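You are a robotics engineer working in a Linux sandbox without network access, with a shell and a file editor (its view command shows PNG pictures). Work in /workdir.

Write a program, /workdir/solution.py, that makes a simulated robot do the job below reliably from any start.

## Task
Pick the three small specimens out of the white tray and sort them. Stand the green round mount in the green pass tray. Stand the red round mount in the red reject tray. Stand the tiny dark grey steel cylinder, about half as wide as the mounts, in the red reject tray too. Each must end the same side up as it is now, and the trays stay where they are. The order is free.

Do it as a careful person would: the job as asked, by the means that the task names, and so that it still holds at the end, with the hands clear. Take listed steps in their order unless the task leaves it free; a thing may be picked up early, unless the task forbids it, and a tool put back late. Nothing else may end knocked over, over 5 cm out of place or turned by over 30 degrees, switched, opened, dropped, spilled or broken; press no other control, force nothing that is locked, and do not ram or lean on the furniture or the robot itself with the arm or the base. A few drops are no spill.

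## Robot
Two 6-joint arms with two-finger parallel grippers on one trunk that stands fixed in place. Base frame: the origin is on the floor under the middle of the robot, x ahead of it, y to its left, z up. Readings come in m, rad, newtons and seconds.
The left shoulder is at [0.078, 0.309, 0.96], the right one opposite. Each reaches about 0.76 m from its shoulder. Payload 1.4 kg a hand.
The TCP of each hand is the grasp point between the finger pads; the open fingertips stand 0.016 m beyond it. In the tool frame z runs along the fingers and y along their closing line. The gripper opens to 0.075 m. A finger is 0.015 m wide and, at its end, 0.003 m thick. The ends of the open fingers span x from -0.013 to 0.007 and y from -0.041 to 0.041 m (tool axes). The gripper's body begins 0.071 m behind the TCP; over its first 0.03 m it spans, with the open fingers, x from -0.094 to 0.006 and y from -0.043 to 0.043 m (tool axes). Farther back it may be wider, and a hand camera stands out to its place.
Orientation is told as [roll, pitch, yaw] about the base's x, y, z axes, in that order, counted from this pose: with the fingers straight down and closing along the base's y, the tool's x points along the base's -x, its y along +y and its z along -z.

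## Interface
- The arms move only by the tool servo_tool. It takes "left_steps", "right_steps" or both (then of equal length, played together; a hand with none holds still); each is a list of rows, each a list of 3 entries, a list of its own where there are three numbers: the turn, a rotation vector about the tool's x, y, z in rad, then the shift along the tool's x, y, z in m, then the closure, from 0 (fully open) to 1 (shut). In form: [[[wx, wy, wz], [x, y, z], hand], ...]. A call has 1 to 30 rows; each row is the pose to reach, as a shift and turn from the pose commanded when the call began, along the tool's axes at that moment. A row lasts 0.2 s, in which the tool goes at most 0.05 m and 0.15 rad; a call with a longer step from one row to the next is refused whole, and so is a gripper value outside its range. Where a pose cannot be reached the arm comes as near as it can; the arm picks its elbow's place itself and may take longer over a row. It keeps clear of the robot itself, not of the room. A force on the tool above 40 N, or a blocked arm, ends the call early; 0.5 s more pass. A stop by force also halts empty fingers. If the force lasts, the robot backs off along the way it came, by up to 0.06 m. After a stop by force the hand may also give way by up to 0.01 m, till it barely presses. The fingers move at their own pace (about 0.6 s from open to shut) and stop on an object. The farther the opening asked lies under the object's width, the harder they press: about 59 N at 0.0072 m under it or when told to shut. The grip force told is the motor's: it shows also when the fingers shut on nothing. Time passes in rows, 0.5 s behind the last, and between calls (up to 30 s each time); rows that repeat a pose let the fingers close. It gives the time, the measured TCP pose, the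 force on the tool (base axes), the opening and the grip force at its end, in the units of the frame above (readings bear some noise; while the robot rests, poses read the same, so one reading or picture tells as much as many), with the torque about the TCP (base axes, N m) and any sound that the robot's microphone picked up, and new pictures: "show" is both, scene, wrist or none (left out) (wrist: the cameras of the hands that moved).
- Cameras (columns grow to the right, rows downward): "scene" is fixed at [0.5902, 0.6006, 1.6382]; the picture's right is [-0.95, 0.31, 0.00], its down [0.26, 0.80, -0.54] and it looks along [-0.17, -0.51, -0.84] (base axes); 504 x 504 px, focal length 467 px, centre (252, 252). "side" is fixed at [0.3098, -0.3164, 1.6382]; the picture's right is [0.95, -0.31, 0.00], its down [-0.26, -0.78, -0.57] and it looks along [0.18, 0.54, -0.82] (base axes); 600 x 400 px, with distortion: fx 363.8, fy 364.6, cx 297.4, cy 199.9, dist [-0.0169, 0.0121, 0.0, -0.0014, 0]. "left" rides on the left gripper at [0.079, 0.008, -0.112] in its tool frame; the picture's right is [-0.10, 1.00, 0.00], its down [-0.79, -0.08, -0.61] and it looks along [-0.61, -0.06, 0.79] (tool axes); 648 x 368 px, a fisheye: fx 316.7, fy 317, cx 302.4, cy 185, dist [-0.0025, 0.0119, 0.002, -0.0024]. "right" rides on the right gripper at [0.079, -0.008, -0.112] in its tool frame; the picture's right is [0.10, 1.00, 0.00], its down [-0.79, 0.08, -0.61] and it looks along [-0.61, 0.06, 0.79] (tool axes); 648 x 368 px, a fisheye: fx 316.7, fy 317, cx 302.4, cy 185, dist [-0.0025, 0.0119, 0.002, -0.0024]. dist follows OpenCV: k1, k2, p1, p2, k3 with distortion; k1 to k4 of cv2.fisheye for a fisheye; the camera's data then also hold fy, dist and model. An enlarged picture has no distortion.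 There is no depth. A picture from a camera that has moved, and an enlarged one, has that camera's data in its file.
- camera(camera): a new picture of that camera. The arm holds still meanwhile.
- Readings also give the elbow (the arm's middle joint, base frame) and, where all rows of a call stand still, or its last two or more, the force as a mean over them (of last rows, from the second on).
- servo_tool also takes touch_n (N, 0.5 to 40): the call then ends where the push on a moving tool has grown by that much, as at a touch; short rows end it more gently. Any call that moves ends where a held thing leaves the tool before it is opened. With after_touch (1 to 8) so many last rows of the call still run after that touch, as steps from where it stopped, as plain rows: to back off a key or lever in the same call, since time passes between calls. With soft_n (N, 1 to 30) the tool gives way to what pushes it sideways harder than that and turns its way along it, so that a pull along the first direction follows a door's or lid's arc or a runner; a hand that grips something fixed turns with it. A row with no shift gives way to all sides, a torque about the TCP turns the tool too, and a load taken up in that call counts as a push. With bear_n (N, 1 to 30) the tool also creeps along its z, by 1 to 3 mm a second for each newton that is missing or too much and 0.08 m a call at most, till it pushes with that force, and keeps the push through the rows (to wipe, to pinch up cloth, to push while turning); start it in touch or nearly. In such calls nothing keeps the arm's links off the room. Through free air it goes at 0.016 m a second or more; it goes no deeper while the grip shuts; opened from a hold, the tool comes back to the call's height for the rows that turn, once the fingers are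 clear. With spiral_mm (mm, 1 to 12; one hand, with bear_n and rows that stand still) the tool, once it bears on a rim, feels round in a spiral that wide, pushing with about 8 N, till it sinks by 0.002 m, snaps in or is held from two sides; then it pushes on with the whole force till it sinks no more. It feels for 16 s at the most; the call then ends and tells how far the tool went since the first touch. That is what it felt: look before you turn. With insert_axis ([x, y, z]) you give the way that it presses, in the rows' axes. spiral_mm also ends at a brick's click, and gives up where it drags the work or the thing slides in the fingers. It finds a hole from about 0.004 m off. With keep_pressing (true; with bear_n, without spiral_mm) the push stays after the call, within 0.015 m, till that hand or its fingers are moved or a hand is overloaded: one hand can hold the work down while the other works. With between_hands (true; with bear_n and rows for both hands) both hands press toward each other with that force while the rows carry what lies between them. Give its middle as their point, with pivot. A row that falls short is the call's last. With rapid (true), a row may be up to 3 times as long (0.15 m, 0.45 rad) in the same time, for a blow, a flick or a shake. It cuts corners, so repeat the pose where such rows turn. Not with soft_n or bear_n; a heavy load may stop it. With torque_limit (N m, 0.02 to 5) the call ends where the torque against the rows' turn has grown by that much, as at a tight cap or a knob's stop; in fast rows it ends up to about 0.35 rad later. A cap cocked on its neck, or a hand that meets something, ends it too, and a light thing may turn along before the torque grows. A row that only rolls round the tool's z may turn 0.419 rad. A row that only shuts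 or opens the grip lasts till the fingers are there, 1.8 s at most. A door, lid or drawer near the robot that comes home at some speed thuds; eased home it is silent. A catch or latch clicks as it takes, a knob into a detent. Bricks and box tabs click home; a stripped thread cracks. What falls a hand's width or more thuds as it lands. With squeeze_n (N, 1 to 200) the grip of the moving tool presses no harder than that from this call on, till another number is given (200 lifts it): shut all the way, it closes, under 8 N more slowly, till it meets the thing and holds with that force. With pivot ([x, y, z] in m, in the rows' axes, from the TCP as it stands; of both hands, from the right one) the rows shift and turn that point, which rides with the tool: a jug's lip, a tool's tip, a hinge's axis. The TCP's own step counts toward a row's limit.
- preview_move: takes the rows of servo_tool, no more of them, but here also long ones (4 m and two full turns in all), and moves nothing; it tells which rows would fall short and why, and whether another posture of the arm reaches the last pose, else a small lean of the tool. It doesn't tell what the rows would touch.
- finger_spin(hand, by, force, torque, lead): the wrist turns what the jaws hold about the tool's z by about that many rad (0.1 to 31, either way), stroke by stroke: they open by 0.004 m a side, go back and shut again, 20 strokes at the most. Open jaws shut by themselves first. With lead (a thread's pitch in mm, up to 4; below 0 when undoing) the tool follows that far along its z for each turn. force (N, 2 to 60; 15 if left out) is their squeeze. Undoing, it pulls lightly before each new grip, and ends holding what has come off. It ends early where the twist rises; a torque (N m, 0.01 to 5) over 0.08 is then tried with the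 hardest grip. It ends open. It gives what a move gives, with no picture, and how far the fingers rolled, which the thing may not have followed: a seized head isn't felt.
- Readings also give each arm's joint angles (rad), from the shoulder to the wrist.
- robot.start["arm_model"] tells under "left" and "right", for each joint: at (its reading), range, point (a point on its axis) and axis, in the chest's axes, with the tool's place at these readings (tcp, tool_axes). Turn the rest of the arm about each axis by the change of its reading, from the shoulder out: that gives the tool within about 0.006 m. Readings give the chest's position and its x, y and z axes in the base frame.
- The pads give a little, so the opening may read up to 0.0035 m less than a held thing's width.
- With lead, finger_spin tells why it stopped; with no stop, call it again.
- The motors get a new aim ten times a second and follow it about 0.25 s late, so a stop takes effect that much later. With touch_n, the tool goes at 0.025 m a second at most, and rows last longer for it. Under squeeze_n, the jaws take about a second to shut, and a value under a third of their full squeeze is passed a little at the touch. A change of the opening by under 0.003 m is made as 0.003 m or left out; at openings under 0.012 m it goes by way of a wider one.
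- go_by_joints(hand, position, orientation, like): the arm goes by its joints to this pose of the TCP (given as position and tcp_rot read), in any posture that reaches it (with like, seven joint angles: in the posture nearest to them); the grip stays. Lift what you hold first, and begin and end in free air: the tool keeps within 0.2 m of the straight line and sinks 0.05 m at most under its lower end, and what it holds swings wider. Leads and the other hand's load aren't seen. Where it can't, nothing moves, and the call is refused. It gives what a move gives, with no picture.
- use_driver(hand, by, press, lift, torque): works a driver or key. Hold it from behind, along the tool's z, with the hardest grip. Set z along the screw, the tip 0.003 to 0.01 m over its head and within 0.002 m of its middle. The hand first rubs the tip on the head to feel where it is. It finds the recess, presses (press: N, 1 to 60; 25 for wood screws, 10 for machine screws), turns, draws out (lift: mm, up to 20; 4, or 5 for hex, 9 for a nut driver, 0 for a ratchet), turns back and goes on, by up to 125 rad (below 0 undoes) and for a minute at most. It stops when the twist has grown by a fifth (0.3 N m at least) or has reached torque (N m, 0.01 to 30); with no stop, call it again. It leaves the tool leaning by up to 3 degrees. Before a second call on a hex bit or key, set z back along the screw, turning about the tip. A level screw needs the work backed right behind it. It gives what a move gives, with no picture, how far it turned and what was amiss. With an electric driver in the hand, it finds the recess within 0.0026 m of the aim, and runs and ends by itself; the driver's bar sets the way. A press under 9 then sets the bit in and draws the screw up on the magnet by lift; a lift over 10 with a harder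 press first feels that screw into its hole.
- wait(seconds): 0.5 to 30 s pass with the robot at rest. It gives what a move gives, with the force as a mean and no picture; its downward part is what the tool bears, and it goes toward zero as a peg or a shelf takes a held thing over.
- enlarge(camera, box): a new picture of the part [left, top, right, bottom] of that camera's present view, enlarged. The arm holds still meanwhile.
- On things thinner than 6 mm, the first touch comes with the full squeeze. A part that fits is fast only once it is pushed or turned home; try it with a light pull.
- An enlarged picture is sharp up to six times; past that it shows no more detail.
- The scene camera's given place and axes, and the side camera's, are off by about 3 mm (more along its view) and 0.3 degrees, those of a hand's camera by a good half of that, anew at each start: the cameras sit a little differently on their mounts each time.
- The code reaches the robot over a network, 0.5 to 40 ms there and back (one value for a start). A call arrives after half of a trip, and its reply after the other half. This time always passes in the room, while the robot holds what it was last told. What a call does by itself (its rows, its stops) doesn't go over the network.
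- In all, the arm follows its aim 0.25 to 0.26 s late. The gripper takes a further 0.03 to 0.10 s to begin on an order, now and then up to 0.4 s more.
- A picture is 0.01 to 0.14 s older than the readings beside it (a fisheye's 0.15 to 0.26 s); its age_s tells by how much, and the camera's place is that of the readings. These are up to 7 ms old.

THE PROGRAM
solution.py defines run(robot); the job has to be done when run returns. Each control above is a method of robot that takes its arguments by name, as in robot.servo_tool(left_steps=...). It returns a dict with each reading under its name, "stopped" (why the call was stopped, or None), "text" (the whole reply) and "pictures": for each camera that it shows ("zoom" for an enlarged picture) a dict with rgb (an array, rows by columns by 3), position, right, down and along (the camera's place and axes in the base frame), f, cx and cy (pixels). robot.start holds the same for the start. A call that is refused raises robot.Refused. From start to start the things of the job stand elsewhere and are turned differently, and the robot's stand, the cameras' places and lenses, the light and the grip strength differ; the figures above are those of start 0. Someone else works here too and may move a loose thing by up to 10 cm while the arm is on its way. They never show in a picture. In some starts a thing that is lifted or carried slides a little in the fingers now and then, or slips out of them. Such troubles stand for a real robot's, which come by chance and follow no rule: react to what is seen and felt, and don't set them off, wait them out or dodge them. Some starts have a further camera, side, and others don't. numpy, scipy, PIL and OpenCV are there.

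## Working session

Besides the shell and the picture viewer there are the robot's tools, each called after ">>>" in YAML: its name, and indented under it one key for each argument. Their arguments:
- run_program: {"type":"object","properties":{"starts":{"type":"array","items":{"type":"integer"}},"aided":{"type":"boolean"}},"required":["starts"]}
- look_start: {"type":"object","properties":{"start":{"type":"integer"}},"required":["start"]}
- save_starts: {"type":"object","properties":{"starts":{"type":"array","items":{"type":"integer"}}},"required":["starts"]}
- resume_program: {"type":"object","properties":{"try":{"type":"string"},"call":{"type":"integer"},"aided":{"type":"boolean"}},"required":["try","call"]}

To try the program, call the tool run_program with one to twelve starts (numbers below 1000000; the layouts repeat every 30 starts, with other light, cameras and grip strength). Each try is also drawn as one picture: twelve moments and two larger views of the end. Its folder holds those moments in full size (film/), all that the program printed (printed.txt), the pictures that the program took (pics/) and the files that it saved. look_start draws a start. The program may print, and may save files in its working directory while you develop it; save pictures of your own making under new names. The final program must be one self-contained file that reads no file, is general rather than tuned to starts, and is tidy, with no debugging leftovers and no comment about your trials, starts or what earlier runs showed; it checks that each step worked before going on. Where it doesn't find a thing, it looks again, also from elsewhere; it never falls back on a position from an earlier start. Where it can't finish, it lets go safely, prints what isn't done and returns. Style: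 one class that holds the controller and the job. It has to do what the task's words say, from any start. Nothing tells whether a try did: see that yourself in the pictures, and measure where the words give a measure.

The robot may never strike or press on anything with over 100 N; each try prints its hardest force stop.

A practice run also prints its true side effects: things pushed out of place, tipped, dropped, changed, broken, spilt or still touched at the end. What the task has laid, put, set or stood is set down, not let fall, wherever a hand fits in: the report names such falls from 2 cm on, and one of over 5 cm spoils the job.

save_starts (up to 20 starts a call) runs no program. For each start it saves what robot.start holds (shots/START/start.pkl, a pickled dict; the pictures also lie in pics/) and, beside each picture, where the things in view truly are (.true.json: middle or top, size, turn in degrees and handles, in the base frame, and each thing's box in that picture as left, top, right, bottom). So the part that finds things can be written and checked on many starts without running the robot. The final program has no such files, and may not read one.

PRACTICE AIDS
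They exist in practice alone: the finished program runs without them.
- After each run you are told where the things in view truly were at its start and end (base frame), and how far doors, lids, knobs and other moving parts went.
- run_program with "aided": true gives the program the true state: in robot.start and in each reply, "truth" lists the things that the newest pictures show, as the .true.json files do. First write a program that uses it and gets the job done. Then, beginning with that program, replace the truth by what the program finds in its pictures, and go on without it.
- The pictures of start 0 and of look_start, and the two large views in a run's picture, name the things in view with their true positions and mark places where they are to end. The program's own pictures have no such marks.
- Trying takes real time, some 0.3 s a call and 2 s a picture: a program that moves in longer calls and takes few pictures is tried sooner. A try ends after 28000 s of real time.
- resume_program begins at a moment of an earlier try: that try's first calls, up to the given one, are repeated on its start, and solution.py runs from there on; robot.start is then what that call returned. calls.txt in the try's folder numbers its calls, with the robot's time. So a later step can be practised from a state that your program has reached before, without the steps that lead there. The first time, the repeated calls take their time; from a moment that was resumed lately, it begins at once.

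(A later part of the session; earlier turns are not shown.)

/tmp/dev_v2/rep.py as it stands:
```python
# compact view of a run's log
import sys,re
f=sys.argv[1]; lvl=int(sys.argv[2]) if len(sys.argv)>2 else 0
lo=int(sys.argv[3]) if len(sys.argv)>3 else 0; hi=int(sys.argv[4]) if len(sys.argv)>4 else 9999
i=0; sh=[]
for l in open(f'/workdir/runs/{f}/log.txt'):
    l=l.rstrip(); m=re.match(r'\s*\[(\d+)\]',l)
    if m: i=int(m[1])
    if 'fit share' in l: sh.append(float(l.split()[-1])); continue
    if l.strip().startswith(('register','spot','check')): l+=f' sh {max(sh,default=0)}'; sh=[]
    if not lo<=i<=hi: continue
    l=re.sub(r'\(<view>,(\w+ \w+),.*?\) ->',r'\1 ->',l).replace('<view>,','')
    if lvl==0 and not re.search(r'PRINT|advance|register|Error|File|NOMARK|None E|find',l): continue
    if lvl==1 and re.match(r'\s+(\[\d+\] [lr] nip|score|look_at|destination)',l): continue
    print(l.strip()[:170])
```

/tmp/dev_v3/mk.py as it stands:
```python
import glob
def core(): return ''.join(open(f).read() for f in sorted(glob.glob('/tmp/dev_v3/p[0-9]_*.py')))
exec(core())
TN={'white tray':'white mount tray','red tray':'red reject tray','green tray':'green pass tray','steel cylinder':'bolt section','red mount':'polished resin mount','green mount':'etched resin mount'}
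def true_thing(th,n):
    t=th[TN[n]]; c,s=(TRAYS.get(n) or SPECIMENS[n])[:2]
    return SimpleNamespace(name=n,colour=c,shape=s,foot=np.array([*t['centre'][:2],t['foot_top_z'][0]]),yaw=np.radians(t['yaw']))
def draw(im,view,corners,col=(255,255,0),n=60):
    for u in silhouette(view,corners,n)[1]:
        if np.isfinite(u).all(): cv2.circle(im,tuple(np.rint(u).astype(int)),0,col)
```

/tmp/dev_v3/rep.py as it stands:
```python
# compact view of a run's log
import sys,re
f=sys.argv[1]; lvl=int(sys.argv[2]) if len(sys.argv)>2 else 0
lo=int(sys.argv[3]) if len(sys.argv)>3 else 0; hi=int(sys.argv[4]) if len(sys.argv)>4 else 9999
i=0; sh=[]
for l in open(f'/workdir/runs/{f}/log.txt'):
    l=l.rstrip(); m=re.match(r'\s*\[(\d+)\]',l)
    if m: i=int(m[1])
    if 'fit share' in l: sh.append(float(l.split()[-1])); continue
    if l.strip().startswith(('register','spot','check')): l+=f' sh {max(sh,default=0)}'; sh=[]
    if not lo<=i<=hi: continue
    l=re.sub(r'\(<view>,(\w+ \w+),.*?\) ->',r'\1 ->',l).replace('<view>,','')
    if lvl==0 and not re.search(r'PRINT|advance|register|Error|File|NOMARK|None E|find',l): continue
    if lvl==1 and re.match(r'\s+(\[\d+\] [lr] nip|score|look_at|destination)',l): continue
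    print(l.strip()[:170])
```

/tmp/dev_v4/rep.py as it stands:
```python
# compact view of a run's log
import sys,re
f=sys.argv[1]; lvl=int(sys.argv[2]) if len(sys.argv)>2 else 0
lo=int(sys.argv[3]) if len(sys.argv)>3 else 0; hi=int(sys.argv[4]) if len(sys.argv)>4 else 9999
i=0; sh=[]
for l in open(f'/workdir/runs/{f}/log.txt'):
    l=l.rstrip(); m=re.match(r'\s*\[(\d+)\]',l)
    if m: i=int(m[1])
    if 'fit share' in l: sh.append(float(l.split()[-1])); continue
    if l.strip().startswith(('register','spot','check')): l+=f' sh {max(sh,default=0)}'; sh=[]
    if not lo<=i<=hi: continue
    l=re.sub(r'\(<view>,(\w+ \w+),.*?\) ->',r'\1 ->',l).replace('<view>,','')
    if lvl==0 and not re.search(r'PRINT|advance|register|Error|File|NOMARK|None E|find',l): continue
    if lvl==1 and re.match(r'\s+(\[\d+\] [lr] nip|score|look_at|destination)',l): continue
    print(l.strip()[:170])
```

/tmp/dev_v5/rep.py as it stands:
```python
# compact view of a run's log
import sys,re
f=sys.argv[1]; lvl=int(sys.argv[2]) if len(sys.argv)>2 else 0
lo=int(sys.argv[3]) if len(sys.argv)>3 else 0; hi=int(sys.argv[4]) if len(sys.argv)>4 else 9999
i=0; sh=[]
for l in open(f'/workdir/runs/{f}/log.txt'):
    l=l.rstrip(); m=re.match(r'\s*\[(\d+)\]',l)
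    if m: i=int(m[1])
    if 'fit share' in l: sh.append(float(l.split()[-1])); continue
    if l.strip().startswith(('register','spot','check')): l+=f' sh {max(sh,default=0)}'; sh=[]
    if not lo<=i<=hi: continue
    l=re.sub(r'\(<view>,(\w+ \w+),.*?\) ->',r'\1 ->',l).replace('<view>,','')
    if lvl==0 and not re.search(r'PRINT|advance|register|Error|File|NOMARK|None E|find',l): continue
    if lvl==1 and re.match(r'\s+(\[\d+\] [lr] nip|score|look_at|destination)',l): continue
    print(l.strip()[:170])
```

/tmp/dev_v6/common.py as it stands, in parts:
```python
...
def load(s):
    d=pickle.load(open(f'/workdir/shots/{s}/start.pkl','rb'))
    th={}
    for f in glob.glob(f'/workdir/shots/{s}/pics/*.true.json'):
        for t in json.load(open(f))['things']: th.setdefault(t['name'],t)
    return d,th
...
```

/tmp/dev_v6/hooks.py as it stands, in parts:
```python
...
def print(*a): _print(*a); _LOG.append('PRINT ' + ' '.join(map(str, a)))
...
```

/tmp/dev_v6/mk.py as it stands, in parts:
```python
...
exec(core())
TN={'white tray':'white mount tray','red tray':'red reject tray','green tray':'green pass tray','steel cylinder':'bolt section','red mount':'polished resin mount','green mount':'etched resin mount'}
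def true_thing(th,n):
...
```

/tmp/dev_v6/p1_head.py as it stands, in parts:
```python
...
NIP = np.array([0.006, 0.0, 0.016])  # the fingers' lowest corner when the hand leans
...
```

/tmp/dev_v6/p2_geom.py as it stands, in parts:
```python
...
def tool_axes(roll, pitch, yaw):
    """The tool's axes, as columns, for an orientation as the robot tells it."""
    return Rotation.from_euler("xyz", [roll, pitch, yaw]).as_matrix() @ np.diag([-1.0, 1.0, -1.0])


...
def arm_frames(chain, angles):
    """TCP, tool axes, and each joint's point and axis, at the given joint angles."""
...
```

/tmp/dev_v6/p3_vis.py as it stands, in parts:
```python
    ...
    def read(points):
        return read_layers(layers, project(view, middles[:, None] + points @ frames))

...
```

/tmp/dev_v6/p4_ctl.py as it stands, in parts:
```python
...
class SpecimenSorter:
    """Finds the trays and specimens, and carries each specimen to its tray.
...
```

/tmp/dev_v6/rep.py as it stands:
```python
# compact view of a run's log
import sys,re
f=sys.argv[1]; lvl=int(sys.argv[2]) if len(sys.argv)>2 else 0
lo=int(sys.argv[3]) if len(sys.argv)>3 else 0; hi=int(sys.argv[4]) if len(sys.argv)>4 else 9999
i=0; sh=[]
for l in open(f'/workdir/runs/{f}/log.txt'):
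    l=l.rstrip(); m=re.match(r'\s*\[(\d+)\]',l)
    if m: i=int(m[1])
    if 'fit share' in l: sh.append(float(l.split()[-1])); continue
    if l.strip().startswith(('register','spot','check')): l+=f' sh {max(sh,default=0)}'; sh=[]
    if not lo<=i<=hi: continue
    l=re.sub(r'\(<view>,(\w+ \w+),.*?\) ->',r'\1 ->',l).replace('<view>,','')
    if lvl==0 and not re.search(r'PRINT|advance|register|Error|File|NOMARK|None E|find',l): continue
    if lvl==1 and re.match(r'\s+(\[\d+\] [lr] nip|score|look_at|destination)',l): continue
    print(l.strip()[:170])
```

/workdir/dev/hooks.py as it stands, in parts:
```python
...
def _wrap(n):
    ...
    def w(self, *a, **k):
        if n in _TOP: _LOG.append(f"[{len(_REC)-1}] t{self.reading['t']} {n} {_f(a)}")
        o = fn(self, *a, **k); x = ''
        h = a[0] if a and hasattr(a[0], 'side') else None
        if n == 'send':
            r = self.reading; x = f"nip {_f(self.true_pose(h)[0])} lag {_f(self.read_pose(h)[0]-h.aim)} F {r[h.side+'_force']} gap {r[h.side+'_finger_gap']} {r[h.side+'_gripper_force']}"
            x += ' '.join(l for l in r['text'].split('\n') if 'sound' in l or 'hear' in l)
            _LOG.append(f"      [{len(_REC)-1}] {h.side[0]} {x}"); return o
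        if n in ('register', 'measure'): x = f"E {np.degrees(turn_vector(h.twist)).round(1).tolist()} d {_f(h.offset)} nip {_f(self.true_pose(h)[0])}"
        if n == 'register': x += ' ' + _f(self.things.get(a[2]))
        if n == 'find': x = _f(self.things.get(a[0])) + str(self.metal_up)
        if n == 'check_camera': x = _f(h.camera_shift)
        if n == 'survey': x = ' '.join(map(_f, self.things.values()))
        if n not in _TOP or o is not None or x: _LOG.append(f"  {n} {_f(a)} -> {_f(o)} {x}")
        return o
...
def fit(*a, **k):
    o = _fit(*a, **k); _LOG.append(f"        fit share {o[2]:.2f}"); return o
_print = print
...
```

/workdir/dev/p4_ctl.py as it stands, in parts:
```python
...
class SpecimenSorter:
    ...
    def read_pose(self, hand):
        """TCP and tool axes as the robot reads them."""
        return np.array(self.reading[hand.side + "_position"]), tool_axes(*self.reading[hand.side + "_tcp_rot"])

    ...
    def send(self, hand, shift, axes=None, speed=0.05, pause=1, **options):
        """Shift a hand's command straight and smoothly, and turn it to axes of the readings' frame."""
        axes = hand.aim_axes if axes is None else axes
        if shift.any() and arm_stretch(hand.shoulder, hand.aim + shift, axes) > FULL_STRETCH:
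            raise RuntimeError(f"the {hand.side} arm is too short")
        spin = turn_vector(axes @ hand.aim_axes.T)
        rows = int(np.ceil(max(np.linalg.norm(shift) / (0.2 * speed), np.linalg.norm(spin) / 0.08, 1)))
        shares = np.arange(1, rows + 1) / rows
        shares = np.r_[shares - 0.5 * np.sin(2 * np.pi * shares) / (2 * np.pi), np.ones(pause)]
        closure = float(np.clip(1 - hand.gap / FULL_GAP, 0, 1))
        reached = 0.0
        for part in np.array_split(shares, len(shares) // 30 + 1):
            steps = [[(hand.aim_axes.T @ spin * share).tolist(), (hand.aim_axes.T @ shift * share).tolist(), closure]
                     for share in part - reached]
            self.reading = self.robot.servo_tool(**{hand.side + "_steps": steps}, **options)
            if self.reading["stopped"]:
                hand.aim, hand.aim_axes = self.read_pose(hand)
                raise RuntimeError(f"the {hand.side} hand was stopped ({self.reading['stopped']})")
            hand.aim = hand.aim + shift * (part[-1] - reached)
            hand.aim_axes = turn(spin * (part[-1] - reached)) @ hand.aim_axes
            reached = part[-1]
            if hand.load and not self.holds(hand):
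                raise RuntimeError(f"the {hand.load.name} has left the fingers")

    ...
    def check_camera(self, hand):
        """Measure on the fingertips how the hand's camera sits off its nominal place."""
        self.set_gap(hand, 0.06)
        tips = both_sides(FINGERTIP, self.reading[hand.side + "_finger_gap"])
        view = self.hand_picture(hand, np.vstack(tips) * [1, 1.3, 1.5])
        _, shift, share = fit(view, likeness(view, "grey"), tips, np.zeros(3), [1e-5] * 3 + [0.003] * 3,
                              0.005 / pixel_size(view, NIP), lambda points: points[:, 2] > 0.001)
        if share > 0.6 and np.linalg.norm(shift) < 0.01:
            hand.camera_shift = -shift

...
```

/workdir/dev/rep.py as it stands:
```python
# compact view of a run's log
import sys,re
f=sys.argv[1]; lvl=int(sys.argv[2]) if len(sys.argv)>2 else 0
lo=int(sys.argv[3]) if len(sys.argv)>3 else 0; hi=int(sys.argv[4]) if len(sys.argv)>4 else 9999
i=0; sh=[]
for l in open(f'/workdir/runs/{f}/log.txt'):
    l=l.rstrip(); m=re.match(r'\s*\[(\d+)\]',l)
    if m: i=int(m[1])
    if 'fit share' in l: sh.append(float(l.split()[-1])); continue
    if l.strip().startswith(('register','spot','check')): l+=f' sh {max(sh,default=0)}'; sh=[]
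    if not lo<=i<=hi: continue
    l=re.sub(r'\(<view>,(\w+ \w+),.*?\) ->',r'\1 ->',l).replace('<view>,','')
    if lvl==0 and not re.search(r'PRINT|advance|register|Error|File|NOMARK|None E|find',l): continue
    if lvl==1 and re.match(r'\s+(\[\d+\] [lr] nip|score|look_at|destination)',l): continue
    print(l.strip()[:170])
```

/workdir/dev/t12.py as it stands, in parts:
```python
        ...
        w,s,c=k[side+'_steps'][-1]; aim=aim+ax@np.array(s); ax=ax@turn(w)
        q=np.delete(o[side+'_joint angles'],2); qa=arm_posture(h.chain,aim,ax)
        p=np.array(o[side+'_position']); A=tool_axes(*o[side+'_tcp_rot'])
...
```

```bash
cd /workdir/dev; python3 rep.py 019_start29 2 55 100 | grep -v -E "^(destination|plan)" | cut -c1-165; python3 - <<'E'
import pickle
r=pickle.load(open('../runs/019_start29/rec.pkl','rb')); last={}
for i,(n,k,o) in enumerate(r):
    if not 55<=i<=110: continue
    for th in (o.get('truth') or []) if isinstance(o,dict) else []:
        if any(w in th['name'] for w in ('white m','red rej','green pass','etched')):
            c=th['centre']
            if last.get(th['name'])!=c: print(i,th['name'],c,th['yaw'],th.get('tilt'))
            last[th['name']]=c
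E
```

```text
[55] l nip [420.2, 343.5, 812.2] lag [1.8, 2.5, 4.1] F [-0.5, 0.1, 1.7] gap 0.0437 0.0
[56] l nip [419.1, 343.2, 808.5] lag [0.7, 2.2, 3.4] F [-1.6, 0.5, 1.2] gap 0.0437 0.0
lower (L,[419.7, 344.3, 809.0]) -> False
[57] l nip [418.6, 342.7, 807.7] lag [0.3, 1.7, 2.6] F [-0.7, -0.4, 2.0] gap 0.029 25.9
[58] l nip [418.8, 342.6, 831.9] lag [-3.1, -0.4, -5.5] F [1.8, 0.7, -3.5] gap 0.029 26.0
[59] l nip [418.4, 342.4, 839.2] lag [-3.4, -0.6, -6.3] F [-0.2, 0.0, -3.6] gap 0.029 26.2
[59] t71.0 place (L)
[61] l nip [434.0, -193.1, 849.1] lag [0.2, 1.0, 3.0] F [-3.6, 5.2, -0.2] gap 0.029 26.2
[62] pic {'camera': 'left'}
register (L,green tray) -> True E [6.0, 4.3, -2.1] d [1.4, 6.3, -6.1] nip [434.3, -191.7, 846.7] <green tray [453.1, -242.0, 800.0] 55  0.00> sh 0.69
[62] t79.1 set_down (L,[453.1, -222.0, 804.0],<grip 46 -45 0.0050 0.044>)
[63] l nip [451.6, -222.1, 850.1] lag [-1.5, -0.0, 4.1] F [-5.8, 7.5, -0.5] gap 0.029 25.6
[64] l nip [452.7, -222.4, 829.8] lag [-0.5, -0.3, 8.4] F [0.4, 0.6, 1.2] gap 0.029 26.2
[65] l nip [455.8, -228.0, 828.9] lag [2.4, -5.5, 19.7] F [0.5, -0.5, 3.7] gap 0.029 26.0
[66] l nip [459.4, -233.0, 828.6] lag [5.7, -10.1, 31.1] F [-1.3, 0.7, 5.1] gap 0.029 26.3
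[67] l nip [458.0, -230.8, 830.0] lag [4.5, -8.1, 9.9] F [1.5, -2.3, 0.0] gap 0.029 26.0
lower (L,[453.1, -222.0, 809.0]) -> True
PRINT Trouble: the green mount did not come to rest where it should.
[67] t86.7 free (L)
[67] t86.7 set_down (L,[419.7, 344.3, 804.0],<grip 46 -60 0.0050 0.044>)
[68] l nip [459.2, -232.6, 833.7] lag [-0.6, 0.4, 4.0] F [-6.5, 8.7, 1.3] gap 0.029 25.5
[69] l nip [458.7, -231.9, 837.1] lag [-1.0, 1.0, 1.1] F [-0.6, 0.6, -1.4] gap 0.029 26.2
[71] l nip [417.3, 344.6, 845.4] lag [-2.3, 0.1, -0.5] F [-3.9, -2.7, 0.1] gap 0.029 25.6
[72] l nip [420.1, 345.9, 826.3] lag [0.5, 1.3, 2.2] F [-0.4, -0.3, 1.3] gap 0.029 26.2
[73] l nip [420.2, 345.9, 816.1] lag [0.6, 1.3, 2.3] F [0.4, -0.8, 1.5] gap 0.029 26.0
[74] l nip [419.6, 345.8, 812.0] lag [-0.0, 1.3, 2.5] F [0.4, -0.4, 1.9] gap 0.029 26.2
[75] l nip [420.5, 346.4, 809.6] lag [0.8, 1.8, 3.1] F [-0.2, 0.3, 2.8] gap 0.029 26.5
[76] l nip [421.6, 345.7, 809.3] lag [1.8, 1.2, 5.8] F [0.5, 0.0, 3.0] gap 0.029 25.7
[77] l nip [421.6, 345.7, 809.5] lag [1.8, 1.2, 3.3] F [0.5, -0.4, 2.6] gap 0.029 26.0
lower (L,[419.7, 344.3, 809.0]) -> True
[78] l nip [421.3, 345.1, 809.5] lag [1.5, 0.7, 3.3] F [-0.2, 0.1, 2.3] gap 0.0399 0.0
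[79] l nip [421.5, 345.1, 834.5] lag [-3.0, -0.3, -6.2] F [-0.1, -0.5, -1.7] gap 0.0399 0.0
[80] l nip [422.1, 345.3, 844.9] lag [-2.4, -0.1, -5.3] F [0.6, -0.6, -2.1] gap 0.0399 0.0
[81] pic {'camera': 'left', 'box': [218, 0, 394, 176]}
spot green mount -> <green mount [423.4, 345.3, 797.5] 0  0.77 M-1> sh 0
[81] t107.4 free (R)
[81] t107.4 advance (green mount)
[81] t107.4 look_at (L,<white tray [451.4, 280.8, 800.0] 90  0.00>,0.345)
[82] l nip [357.8, 280.0, 890.8] lag [1.4, -0.8, -0.2] F [2.2, 1.5, -1.7] gap 0.0399 0.0
[83] pic {'camera': 'left'}
register (L,white tray) -> True E [0.5, 6.1, -2.5] d [1.4, 6.3, -18.4] nip [357.3, 278.4, 878.4] <white tray [457.5, 390.4, 800.0] 87  0.00> sh 0.95
look_at (L,<white tray [451.4, 280.8, 800.0] 90  0.00>,0.345) -> <view>
spot green mount -> <green mount [430.7, 332.7, 801.5] 0  0.90 M+1> sh 0
spot red mount -> <red mount [486.3, 385.4, 803.0] 0  0.89 M+1> sh 0
[84] l nip [357.3, 278.9, 879.4] lag [1.3, -0.4, 0.8] F [0.9, 1.2, -0.5] gap 0.037 0.1
[85] l nip [429.5, 331.0, 850.0] lag [-1.2, -1.6, 0.1] F [-3.8, 1.4, -0.1] gap 0.037 0.2
[86] pic {'camera': 'left', 'box': [202, 0, 368, 166]}
spot green mount -> <green mount [431.2, 335.7, 792.3] 0  0.86 M-1> sh 0
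measure (L,green mount) -> None E [0.5, 6.1, -2.5] d [1.4, 6.3, -6.7] nip [429.5, 331.0, 861.7]
approach (L,green mount,0.803) -> <grip 46 75 0.0050 0.038>
[86] t118.7 pick (L,green mount,<grip 46 75 0.0050 0.038>)
[87] l nip [434.0, 334.2, 846.1] lag [1.8, -2.1, 4.7] F [-0.4, -0.1, 2.4] gap 0.037 0.1
[88] l nip [431.2, 335.5, 834.6] lag [1.3, -2.0, 4.0] F [-1.5, -0.7, 2.2] gap 0.037 0.2
[89] l nip [431.5, 335.4, 831.1] lag [1.6, -2.2, 4.5] F [0.1, -0.4, 1.7] gap 0.037 0.0
[90] l nip [432.0, 335.2, 828.4] lag [2.1, -2.4, 4.8] F [-0.4, -0.6, 1.7] gap 0.037 0.0
lower (L,[431.2, 335.7, 828.0]) -> False
[91] pic {'camera': 'left', 'box': [202, 10, 375, 183]}
spot green mount -> <green mount [430.9, 337.7, 804.5] 0  0.78 M-1> sh 0
measure (L,green mount) -> None E [0.5, 6.1, -2.5] d [1.4, 6.3, -7.6] nip [432.0, 335.2, 827.5]
[92] l nip [430.6, 336.9, 816.2] lag [1.9, -2.0, 4.6] F [-0.7, -1.0, 2.3] gap 0.037 0.1
[93] l nip [431.0, 336.8, 811.5] lag [2.3, -2.0, 4.2] F [-0.8, -0.4, 1.3] gap 0.037 0.0
[94] l nip [430.8, 336.5, 808.9] lag [2.1, -2.3, 4.1] F [1.0, -0.5, 1.5] gap 0.037 0.2
lower (L,[430.6, 336.8, 809.0]) -> False
[95] l nip [431.5, 337.0, 808.9] lag [2.7, -1.8, 4.1] F [-0.3, -0.7, 2.9] gap 0.0288 26.2
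[96] l nip [431.3, 336.7, 829.8] lag [-3.3, -0.6, -6.1] F [-0.3, 0.6, -2.7] gap 0.0288 26.3
[97] l nip [431.5, 336.9, 839.6] lag [-3.1, -0.4, -6.5] F [0.0, 0.5, -2.6] gap 0.0288 26.4
[97] t130.8 place (L)
[99] l nip [424.5, -209.1, 849.9] lag [1.3, 2.9, 3.8] F [-4.3, 5.6, 0.0] gap 0.0288 26.0
[100] pic {'camera': 'left'}
register (L,green tray) -> False E [0.5, 6.1, -2.5] d [1.4, 6.3, -7.6] nip [424.5, -209.1, 849.9] <green tray [453.1, -242.0, 800.0] 55  0.00> sh 0.0
55 etched resin mount [0.423, 0.33, 0.814] -61.0 0
55 green pass tray [0.463, -0.211, 0.811] 143.0 0
55 red reject tray [0.443, 0.061, 0.811] -95.0 0
55 white mount tray [0.45, 0.278, 0.807] -90.0 0
57 etched resin mount [0.421, 0.329, 0.814] -62.0 0
58 etched resin mount [0.421, 0.329, 0.837] -62.0 1
59 etched resin mount [0.421, 0.329, 0.845] -62.0 1
60 etched resin mount [0.426, 0.063, 0.832] -56.0 6
61 etched resin mount [0.444, -0.175, 0.834] -49.0 7
63 etched resin mount [0.459, -0.208, 0.835] -49.0 3
64 etched resin mount [0.46, -0.208, 0.816] -49.0 3
65 etched resin mount [0.464, -0.214, 0.814] -49.0 1
66 etched resin mount [0.468, -0.219, 0.814] -49.0 1
67 etched resin mount [0.467, -0.217, 0.814] -49.0 0
68 etched resin mount [0.467, -0.218, 0.819] -49.0 3
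69 etched resin mount [0.467, -0.217, 0.822] -49.0 3
70 etched resin mount [0.439, 0.07, 0.827] -57.0 3
70 green pass tray [0.432, 0.006, 0.811] 120.0 0
70 red reject tray [0.439, 0.164, 0.811] -91.0 0
70 white mount tray [0.451, 0.319, 0.807] -91.0 0
71 etched resin mount [0.421, 0.328, 0.851] -63.0 6
71 green pass tray [0.417, 0.076, 0.811] 110.0 0
71 red reject tray [0.439, 0.231, 0.811] -92.0 0
71 white mount tray [0.454, 0.385, 0.807] -92.0 0
72 etched resin mount [0.424, 0.329, 0.832] -63.0 6
73 etched resin mount [0.424, 0.329, 0.822] -63.0 6
74 etched resin mount [0.424, 0.329, 0.818] -63.0 6
75 etched resin mount [0.425, 0.33, 0.815] -63.0 6
76 etched resin mount [0.426, 0.329, 0.815] -63.0 6
78 etched resin mount [0.425, 0.329, 0.814] -64.0 0
95 etched resin mount [0.427, 0.328, 0.814] -65.0 0
96 etched resin mount [0.427, 0.328, 0.834] -65.0 2
97 etched resin mount [0.428, 0.328, 0.844] -65.0 2
98 etched resin mount [0.433, 0.056, 0.844] -139.0 5
99 etched resin mount [0.433, -0.188, 0.842] 158.0 5
103 etched resin mount [0.414, 0.061, 0.835] -147.0 4
103 green pass tray [0.412, 0.08, 0.811] 106.0 0
103 red reject tray [0.44, 0.232, 0.811] -92.0 0
103 white mount tray [0.454, 0.387, 0.807] -92.0 0
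105 etched resin mount [0.388, 0.101, 0.841] -131.0 4
107 etched resin mount [0.391, 0.093, 0.843] -135.0 1
108 etched resin mount [0.392, 0.092, 0.83] -135.0 1
109 etched resin mount [0.392, 0.092, 0.818] -135.0 1
110 etched resin mount [0.393, 0.091, 0.814] -135.0 1
```

```bash
cd /workdir/dev; cat mk.py; cat replay.py; cat > d1.py <<'E'
# dataset: measured true hand poses (from the logs) with joint angles
import pickle,glob,re,numpy as np
from mk import *
TR={'white tray':'white mount tray','red tray':'red reject tray','green tray':'green pass tray'}
D=[]
for f in sorted(glob.glob('../runs/01[3-79]*/rec.pkl')):
    r=pickle.load(open(f,'rb')); st=r[0][2]; T={t['name']:t for t in st['truth']}
    S=SpecimenSorter(SimpleNamespace(start=st)); i=0; ev=[]; sh=[]
    for l in open(f.replace('rec.pkl','log.txt')):
        m=re.match(r'\s*\[(\d+)\]',l)
        if m: i=int(m[1])
        if 'fit share' in l: sh.append(float(l.split()[-1])); continue
        m=re.match(r'\s*(register|measure) \((\w),(?:<view>,)?(\w+ \w+).*-> (\w+) E (\[.*?\]) d (\[.*?\]) nip (\[.*?\])(?: <\w+ \w+ (\[.*?\]) (-?\d+))?',l)
        if m and m[4]!='False':
            h=S.hands[m[2]=='R']; o=r[i][2]; q=np.array(o[h.side+'_joint angles'])[[0,1,3,4,5,6]]
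            e=dict(kind=m[1],side=h.side,i=i,q=q,E=np.radians(eval(m[5])),d=np.array(eval(m[6]))/1000,name=m[3],share=max(sh,default=0),
                   pos=np.array(o[h.side+'_position']),axes=tool_axes(*o[h.side+'_tcp_rot']),load=o[h.side+'_gripper_force']>10)
            if m[1]=='register':
                for t in o.get('truth') or []: T[t['name']]=t
                if TR[m[3]] not in T: continue
                t=T[TR[m[3]]]; e['map']=np.array(eval(m[8]))/1000; e['true']=np.r_[t['centre'][:2],0.8]; e['dyaw']=(t['yaw']-int(m[9])+90)%180-90
            ev.append(e)
        if re.match(r'\s*(register|spot|check)',l): sh=[]
    # the carried specimen's true middle
    car=[]
    for i,(n,k,o) in enumerate(r):
        if n!='servo_tool' or not isinstance(o,dict): continue
        for h in S.hands:
            if o[h.side+'_gripper_force']>10 and o[h.side+'_finger_gap']>0.008:
                pos=np.array(o[h.side+'_position'])
                c=[t for t in o.get('truth') or [] if any(w in t['name'] for w in('resin','bolt')) and np.linalg.norm(t['centre']-pos)<0.045]
                if len(c)==1: car.append(dict(side=h.side,i=i,q=np.array(o[h.side+'_joint angles'])[[0,1,3,4,5,6]],pos=pos,axes=tool_axes(*o[h.side+'_tcp_rot']),c=np.array(c[0]['centre']),name=c[0]['name']))
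    D.append(dict(run=f.split('/')[2],chains={h.side:h.chain for h in S.hands},ev=ev,car=car))
pickle.dump(D,open('/tmp/D.pkl','wb')); print(len(D),sum(len(d['ev']) for d in D),sum(len(d['car']) for d in D))
d=D[-1]
for e in d['ev']: print(e['i'],e['kind'][:3],e['side'][0],np.degrees(e['q']).round(),np.degrees(e['E']).round(1),(1000*(e['d']+(e['true']-e['map'] if 'map' in e else 0))).round(),e.get('dyaw'),e['share'])
c=d['chains']['left']; print(c.axes.round(2),c.points.round(3),c.at.round(2))
E
python3 d1.py
```

```text
import glob
def core(): return ''.join(open(f).read() for f in sorted(glob.glob('/workdir/dev/p[0-9]_*.py')))
exec(core())
TN={'white tray':'white mount tray','red tray':'red reject tray','green tray':'green pass tray','steel cylinder':'bolt section','red mount':'polished resin mount','green mount':'etched resin mount'}
def true_thing(th,n):
    t=th[TN[n]]; c,s=(TRAYS.get(n) or SPECIMENS[n])[:2]
    return SimpleNamespace(name=n,colour=c,shape=s,foot=np.array([*t['centre'][:2],t['foot_top_z'][0]]),yaw=np.radians(t['yaw']) if n in TRAYS else 0.0,top=UP)
def draw(im,view,corners,col=(255,255,0),n=60):
    for u in silhouette(view,corners,n)[1]:
        if np.isfinite(u).all(): cv2.circle(im,tuple(np.rint(u).astype(int)),0,col)
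# replay a recorded run through the solution.py of that run; collect spot() inputs
import pickle, sys, types, copy, os, io, contextlib
def replay(folder, grab=('spot',)):
    rec=pickle.load(open(folder+'/rec.pkl','rb'))
    src=open(folder+'/solution.py').read()
    g={}; exec(src,g)
    class Refused(Exception): pass
    class R:
        start=rec[0][2]; i=0
        def __getattr__(s,n):
            def call(**k):
                R.i+=1
                if R.i>=len(rec): raise SystemExit
                assert rec[R.i][0]==n,(R.i,n,rec[R.i][0])
                if isinstance(rec[R.i][2],str): raise Refused(rec[R.i][2])
                return rec[R.i][2]
            return call
    R.Refused=Refused
    out=[]; S=g['SpecimenSorter']
    for n in grab:
        def mk(n):
            fn=getattr(S,n)
            def w(self,*a,**k):
                th=copy.deepcopy(self.things); e=dict(fn=n,i=R.i,args=copy.deepcopy(a),things=th,reading={k:v for k,v in self.reading.items() if k not in('pictures','arm_model')},run=os.path.basename(folder))
                if n=='register': e['view']=self.in_base_frame(a[0],a[1]); e['pivot']=self.read_pose(a[0])[0]+a[0].offset
                e['out']=o=fn(self,*a,**k); out.append(e); return o
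            setattr(S,n,w)
        mk(n)
    try:
        with contextlib.redirect_stdout(io.StringIO()): g['_run'](R())
    except (SystemExit,RuntimeError) as e: pass
    return out
if __name__=='__main__':
    for f in sys.argv[1:]:
        o=replay(f,('spot','register')); pickle.dump(o,open(f+'/spots.pkl','wb')); print(f,len(o))Traceback (most recent call last):
  File "/workdir/dev/d1.py", line 15, in <module>
    h=S.hands[m[2]=='R']; o=r[i][2]; q=np.array(o[h.side+'_joint angles'])[[0,1,3,4,5,6]]
                                                ~^^^^^^^^^^^^^^^^^^^^^^^^
KeyError: 'left_joint angles'
```

```bash
cd /workdir/dev; python3 - <<'E'
import pickle
r=pickle.load(open('../runs/019_start29/rec.pkl','rb'))
for i in (0,61,62): print(i,r[i][0],[k for k in r[i][2] if 'left' in k or 'joint' in k], [r[i][2][k] for k in r[i][2] if 'joint' in k])
print(r[0][2]['arm_model']['left'])
E
grep -n "joint" p[1-4]_*.py | grep -i reading
```

```text
0 start ['left_position', 'left_tcp_rot', 'left_force', 'left_torque', 'left_finger_gap', 'left_gripper_force', 'left_joint angles', 'left_elbow', 'right_joint angles'] [[-0.846, 0.059, 0.0, 1.768, 1.302, 1.569, -0.852], [0.813, 0.386, 0.0, 1.361, 1.393, 1.578, 0.812]]
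61 servo_tool ['left_position', 'left_tcp_rot', 'left_force', 'left_torque', 'left_finger_gap', 'left_gripper_force', 'left_joint angles', 'left_elbow', 'right_joint angles', "left joints allow a turn about the tool's z of"] [[0.981, 0.862, 0.0, 1.258, 0.147, 1.782, 0.101], [-0.813, -0.401, 0.0, 2.217, 0.808, 1.091, -0.681], [2.094, -1.92]]
62 camera [] []
{'at': [-0.84701, 0.06004, 0.0, 1.76767, 1.30167, 1.56992, -0.85207], 'range': [[-2.58309, 3.01942], [-1.53589, 2.05949], [0.0, 0.0], [0.03491, 3.05433], [-1.53589, 1.53589], [0.03491, 3.10669], [-2.05949, 2.05949]], 'point': [[0.06, 0.3, -0.0409], [0.0733, 0.315, 0.0], [0.0733, 0.315, 0.0], [0.0838, 0.3268, 0.2635], [0.2508, 0.5158, 0.2593], [0.2775, 0.5461, 0.1858], [0.2517, 0.5168, 0.15]], 'axis': [[0.0, 0.0, -1.0], [-0.7493, 0.6623, 0.0], [0.0, 0.0, 0.0], [-0.7493, 0.6623, 0.0], [-0.7493, 0.6623, 0.0], [0.6622, 0.7492, 0.0121], [-0.0087, -0.0085, 0.9999]], 'slides': [False, False, False, False, False, False, False], 'tcp': [0.2088, 0.5181, 0.0186], 'tool_axes': [[-1.0, 0.0052, -0.0087], [0.0051, 1.0, 0.0085], [0.0087, 0.0085, -0.9999]]}
```

```bash
cd /workdir/dev; python3 - <<'E'
p=open('d1.py').read()
p=p.replace("o=r[i][2]; q=","o=next(x[2] for x in r[i::-1] if isinstance(x[2],dict) and 'left_position' in x[2]); q=")
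open('d1.py','w').write(p)
E
python3 d1.py
```

```text
26 447 1209
13 reg l [  5. -19. 143.  15.  93.   4.] [-0.1  5.7 -2.2] [ -1.   4. -17.] 0.0 0.96
16 mea l [ 16.   1. 136.  -1. 102.  13.] [-0.1  5.7 -2.2] [  0.   6. -16.] None 0
18 mea l [ 13.  -1. 140.  -2. 101.  11.] [-0.1  5.7 -2.2] [  0.   6. -18.] None 0
23 mea l [ 12.   3. 144. -12. 100.  10.] [-0.1  5.7 -2.2] [  0.   6. -17.] None 0
31 reg l [ 41.  14. 121.   8. 119.  33.] [ 3.8  5.2 -2.4] [  4.  18. -16.] 0.0 0.95
44 reg l [  9. -25. 146.  14.  96.  11.] [ 0.8  5.7 -2.3] [  0.   4. -20.] 0.0 1.0
47 mea l [-20.  12. 121.  29.  43. -72.] [ 0.8  5.7 -2.3] [ 1.  6. -6.] None 0
49 mea l [-23.  13. 121.  29.  43. -76.] [ 0.8  5.7 -2.3] [ 1.  6. -3.] None 0
53 mea l [-23.  17. 125.  23.  43. -75.] [ 0.8  5.7 -2.3] [ 1.  6. -4.] None 0
62 reg l [ 56.  49.  72.   8. 102.   6.] [ 6.   4.3 -2.1] [11. 37. -6.] 88.0 0.69
83 reg l [  3. -23. 147.  11.  89.   8.] [ 0.5  6.1 -2.5] [ -2.   1. -18.] 1.0 0.95
86 mea l [ 11.  18. 111.  43. 136.  88.] [ 0.5  6.1 -2.5] [ 1.  6. -7.] None 0
91 mea l [ 11.  21. 116.  35. 136.  87.] [ 0.5  6.1 -2.5] [ 1.  6. -8.] None 0
104 reg l [ 47.  19. 121.   0. 126.  35.] [ 1.2  4.7 -2.4] [ 24.   7. -11.] -17.0 0.73
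106 reg l [ 47.  14. 124.  13. 132.  53.] [3.5 6.2 2.9] [  3.  15. -14.] -4.0 0.91
120 reg l [ 54.  -5. 131.  18. 123.  42.] [4.3 6.2 2.8] [  9.  15. -13.] -4.0 0.92
[[ 0.    0.   -1.  ]
 [-0.75  0.66  0.  ]
 [-0.75  0.66  0.  ]
 [-0.75  0.66  0.  ]
 [ 0.66  0.75  0.01]
 [-0.01 -0.01  1.  ]] [[ 0.06   0.3   -0.041]
 [ 0.073  0.315  0.   ]
 [ 0.084  0.327  0.264]
 [ 0.251  0.516  0.259]
 [ 0.278  0.546  0.186]
 [ 0.252  0.517  0.15 ]] [-0.85  0.06  1.77  1.3   1.57 -0.85]
```

```bash
cd /workdir/dev; cat > d2.py <<'E'
import pickle,numpy as np
from mk import *
np.set_printoptions(linewidth=200,suppress=True)
D=pickle.load(open('/tmp/D.pkl','rb'))
def jac(ch,q,at=None):
    tcp,tool,P,A=arm_frames(ch,q); at=tcp if at is None else at
    return np.c_[A,np.cross(A,at-P)].T   # rows: twist(3), shift(3)
def rows(d,side,upto=10**9,truth=True,carry=True):
    ch=d['chains'][side]; H=[];y=[];s=[];tag=[]
    for e in d['ev']:
        if e['side']!=side or e['i']>=upto: continue
        J=jac(ch,e['q'])
        if e['kind']=='register':
            if e['share']<0.85 or abs(e['dyaw'])>3: continue
            v=np.r_[e['E']+[0,0,np.radians(e['dyaw'])*truth],e['d']+(e['true']-e['map'])*truth]
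            H+=list(J); y+=list(v); s+=[.008,.008,.012,.003,.003,.002]; tag+=['rx','ry','rz','x','y','z']
        else: H.append(J[5]); y.append(e['d'][2]); s.append(.003); tag.append('mz')
    if carry:
        prev=None
        for c in d['car']:
            if c['side']!=side or c['i']>=upto: continue
            if prev is None or c['i']-last>3 or c['name']!=prev['name']: prev=c
            else:
                loc=prev['axes'].T@(prev['c']-prev['pos'])*0+NIP
                f=lambda c:(jac(ch,c['q'],c['pos']+c['axes']@loc)[5],c['c'][2]-(c['pos']+c['axes']@loc)[2])
                (h1,y1),(h0,y0)=f(c),f(prev)
                if np.linalg.norm(c['pos'][:2]-prev['pos'][:2])>0.03 and c['c'][2]>0.825 and abs(c['axes'][2,2]-prev['axes'][2,2])<0.1: H.append(h1-h0); y.append(y1-y0); s.append(.002); tag.append('cz')
            last=c['i']
    return np.array(H),np.array(y),np.array(s),np.array(tag)
if __name__=='__main__':
    R={}; X=[]
    for d in D:
        for side in ('left','right'):
            H,y,s,tag=rows(d,side)
            if len(y)<30: continue
            x=np.linalg.solve((H.T/s**2)@H+np.eye(6)/0.06**2,(H.T/s**2)@y); r=y-H@x; X.append(x)
            for t,v in zip(tag,r): R.setdefault(t,[]).append(v)
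            print(d['run'],side[0],len(y),np.degrees(x).round(1),'chi %.2f'%np.sqrt(np.mean((r/s)**2)))
    for t,v in R.items(): k=57.3 if t[0]=='r' else 1000; print(t,len(v),'mean %.2f sd %.2f max %.1f'%(k*np.mean(v),k*np.std(v),k*np.abs(v).max()))
    X=np.degrees(X); print(X.mean(0).round(2),X.std(0).round(2)); print(np.corrcoef(X.T).round(2))
E
python3 d2.py
```

```text
013_start39 l 39 [-1.7 -1.4  1.4 -1.6 -3.9 -3.6] chi 0.97
013_start42 l 93 [-0.9 -1.2  1.3 -2.1 -2.2 -1.5] chi 1.16
013_start43 l 43 [-0.5  0.9 -0.4  0.9 -1.6 -1.1] chi 0.50
014_start38 l 30 [-1.  -0.2  1.   0.3 -1.4  0.2] chi 0.45
014_start38 r 53 [-0.5  0.8 -0.2  0.5 -0.9  0.6] chi 0.71
014_start44 r 76 [-0.4  0.7  0.1  0.5  0.6  0.4] chi 0.57
014_start46 l 33 [-0.9 -0.4  0.7 -0.2 -0.9  2.7] chi 0.24
014_start46 r 30 [ 1.4 -1.3  0.4  0.1  0.6 -1.8] chi 0.27
014_start48 l 57 [ 1.  -0.2  0.8 -0.5  2.3 -1.7] chi 0.45
014_start49 l 46 [-0.6 -1.8  2.1 -2.3 -0.3  1.7] chi 0.45
015_start32 r 43 [ 0.9  0.2  0.  -1.4  0.8 -1.3] chi 1.28
015_start34 r 70 [ 1.6 -2.5  3.8 -7.2  0.6  2.4] chi 2.84
015_start61 r 55 [-2.   1.7 -1.4  3.7 -2.4  0.3] chi 1.10
015_start65 l 61 [-0.4 -0.3  1.1 -0.5  1.2  7.8] chi 0.65
015_start68 r 50 [-0.7  0.8 -0.3  0.5 -1.3  0. ] chi 0.72
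015_start77 l 61 [ 0.7  0.1  0.2 -0.1  2.2 -0.4] chi 0.80
016_start107 l 52 [ 0.7  0.2 -0.   0.1  2.1 -0.4] chi 0.67
016_start64 r 54 [ 1.9 -2.4  3.7 -6.9  0.7  2.9] chi 2.74
016_start91 r 61 [-2.   2.3 -2.3  4.4 -2.3  0.7] chi 0.89
016_start95 l 52 [-0.6 -0.2  0.6  0.   0.9  7.6] chi 0.38
017_start60 l 61 [-0.   0.2 -0.2  1.  -0.3 -2.4] chi 0.51
017_start62 r 63 [ 0.9 -0.   0.3 -1.5  0.6 -1.3] chi 1.20
017_start63 l 96 [-1.1  0.8 -0.1  0.9 -1.6 -2.5] chi 0.41
017_start66 r 36 [-0.9  0.4  0.3  0.8 -1.5 -2.3] chi 0.84
017_start67 l 92 [-0.2  0.7 -0.   0.3  0.8  1.3] chi 0.72
017_start69 l 69 [-0.7 -1.5  1.8 -1.9 -2.8 -3.2] chi 0.85
019_start28 l 45 [-1.9  1.5 -0.5  1.5 -2.6 -1.4] chi 0.80
019_start29 l 44 [-2.   2.4 -1.5  4.7 -2.7 -2.7] chi 1.63
rx 173 mean 0.06 sd 0.30 max 1.4
ry 173 mean -0.14 sd 0.32 max 1.8
rz 173 mean 0.05 sd 0.34 max 1.2
x 173 mean -1.51 sd 4.75 max 18.4
y 173 mean -0.80 sd 3.30 max 21.1
z 173 mean 0.08 sd 2.17 max 9.1
mz 212 mean 1.10 sd 1.81 max 12.2
cz 315 mean 0.34 sd 2.94 max 9.3
[-0.36  0.02  0.45 -0.21 -0.54  0.04] [1.11 1.24 1.3  2.54 1.66 2.73]
[[ 1.   -0.6   0.56 -0.69  0.79  0.14]
 [-0.6   1.   -0.94  0.9  -0.25 -0.18]
 [ 0.56 -0.94  1.   -0.95  0.25  0.26]
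 [-0.69  0.9  -0.95  1.   -0.34 -0.22]
 [ 0.79 -0.25  0.25 -0.34  1.    0.43]
 [ 0.14 -0.18  0.26 -0.22  0.43  1.  ]]
```

```bash
cd /workdir/dev; cat > d3.py <<'E'
import d2,numpy as np
from d2 import *
j0=d2.jac
def make(kind):
    def jac(ch,q,at=None):
        J=j0(ch,q,at); tcp,tool,P,A=arm_frames(ch,q); ex=[]
        if 'b' in kind: ex.append(np.r_[np.zeros((3,3)),np.eye(3)])
        if 't' in kind: ex.append(np.r_[np.zeros((3,3)),tool])
        if 'r' in kind: ex.append(np.r_[tool,np.zeros((3,3))]*3)
        return np.hstack([J]+ex)
    return jac
for kind in ('','b','t','bt','r','br','tr'):
    d2.jac=make(kind); R={}; X=[]
    for d in D:
        for side in ('left','right'):
            H,y,s,tag=d2.rows(d,side)
            if len(y)<40: continue
            sig=np.r_[[0.06]*6,[0.02]*(H.shape[1]-6)]
            x=np.linalg.solve((H.T/s**2)@H+np.diag(sig**-2),(H.T/s**2)@y); r=y-H@x; X.append(x)
            for t,v in zip(tag,r): R.setdefault(t,[]).append(v)
            if kind in('b','t') and np.abs(x[:6]).max()>0.06: print('  ',d['run'],side[0],np.degrees(x[:6]).round(1),(1000*x[6:]).round(),'chi %.2f'%np.sqrt(np.mean((r/s)**2)))
    print(kind or '-',' '.join('%s %.2f/%.1f'%(t,(57.3 if t[0]=='r' else 1000)*np.sqrt(np.mean(np.square(v))),(57.3 if t[0]=='r' else 1000)*np.abs(v).max()) for t,v in R.items()))
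E
python3 d3.py
```

```text
- rx 0.29/1.4 ry 0.36/1.8 rz 0.35/1.2 x 5.26/18.4 y 3.56/21.1 z 2.28/9.1 mz 2.21/12.2 cz 3.04/9.3
   013_start42 l [-0.5 -0.3  2.6 -4.1 -1.8 -1.1] [-5.  2. 10.] chi 0.74
   015_start32 r [ 0.3  1.5  0.8 -4.   0.6 -1.8] [-10.  -1.  12.] chi 0.61
   015_start34 r [ 0.5  1.   2.2 -9.7  0.   1.6] [-28.  -7.  17.] chi 0.71
   015_start65 l [-0.4 -0.   1.3 -1.   1.2  7.8] [-1. -0.  2.] chi 0.64
   016_start64 r [ 0.3  1.3  1.1 -9.   0.   1.5] [-31.  -6.  15.] chi 0.69
   016_start95 l [-0.2 -0.1  2.  -1.3  1.2  7.9] [3. 1. 6.] chi 0.28
   017_start69 l [-1.1  0.3  2.8 -5.  -2.9 -3.5] [-6. -1. 13.] chi 0.40
b rx 0.33/1.3 ry 0.26/1.1 rz 0.32/1.4 x 0.72/2.9 y 1.41/4.4 z 0.94/2.9 mz 1.95/12.4 cz 1.12/4.8
   013_start42 l [-0.4 -0.3  2.6 -4.2 -1.7 -1. ] [ -3.   2. -11.] chi 0.73
   015_start32 r [ 0.4  1.4  1.3 -4.3  0.6 -1.7] [ -1.  -1. -16.] chi 0.60
   015_start34 r [  0.8   0.4   3.5 -10.5   0.1   1.8] [  7.  -7. -30.] chi 0.80
   015_start65 l [-0.5 -0.1  1.3 -1.   1.2  7.7] [-1. -1. -2.] chi 0.64
   016_start64 r [  0.7   0.8   2.8 -10.1   0.2   1.9] [ 10.  -6. -30.] chi 0.79
   016_start95 l [-0.6  0.   1.5 -1.   1.   7.7] [-4. -0. -3.] chi 0.32
   017_start69 l [-1.1  0.3  2.8 -4.9 -2.9 -3.5] [ -3.  -1. -14.] chi 0.39
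   019_start29 l [-0.8  0.7  1.8  3.7 -2.2 -1.9] [-20.   0.  10.] chi 0.94
t rx 0.33/1.3 ry 0.26/1.1 rz 0.32/1.4 x 0.98/4.8 y 1.37/4.5 z 1.07/3.8 mz 1.99/12.4 cz 1.17/6.1
bt rx 0.33/1.3 ry 0.25/1.1 rz 0.32/1.4 x 0.67/2.8 y 1.27/3.3 z 0.89/2.7 mz 1.94/12.4 cz 1.07/4.0
r rx 0.29/1.2 ry 0.23/0.9 rz 0.30/1.3 x 4.94/24.2 y 3.20/19.3 z 2.11/8.6 mz 2.19/12.1 cz 2.54/8.7
br rx 0.18/0.9 ry 0.18/1.2 rz 0.30/1.3 x 0.70/3.1 y 1.22/3.2 z 0.91/2.6 mz 1.88/12.4 cz 0.94/2.9
tr rx 0.19/1.0 ry 0.18/1.2 rz 0.30/1.4 x 0.94/4.3 y 1.26/3.6 z 1.06/3.7 mz 1.96/12.4 cz 0.97/3.6
```

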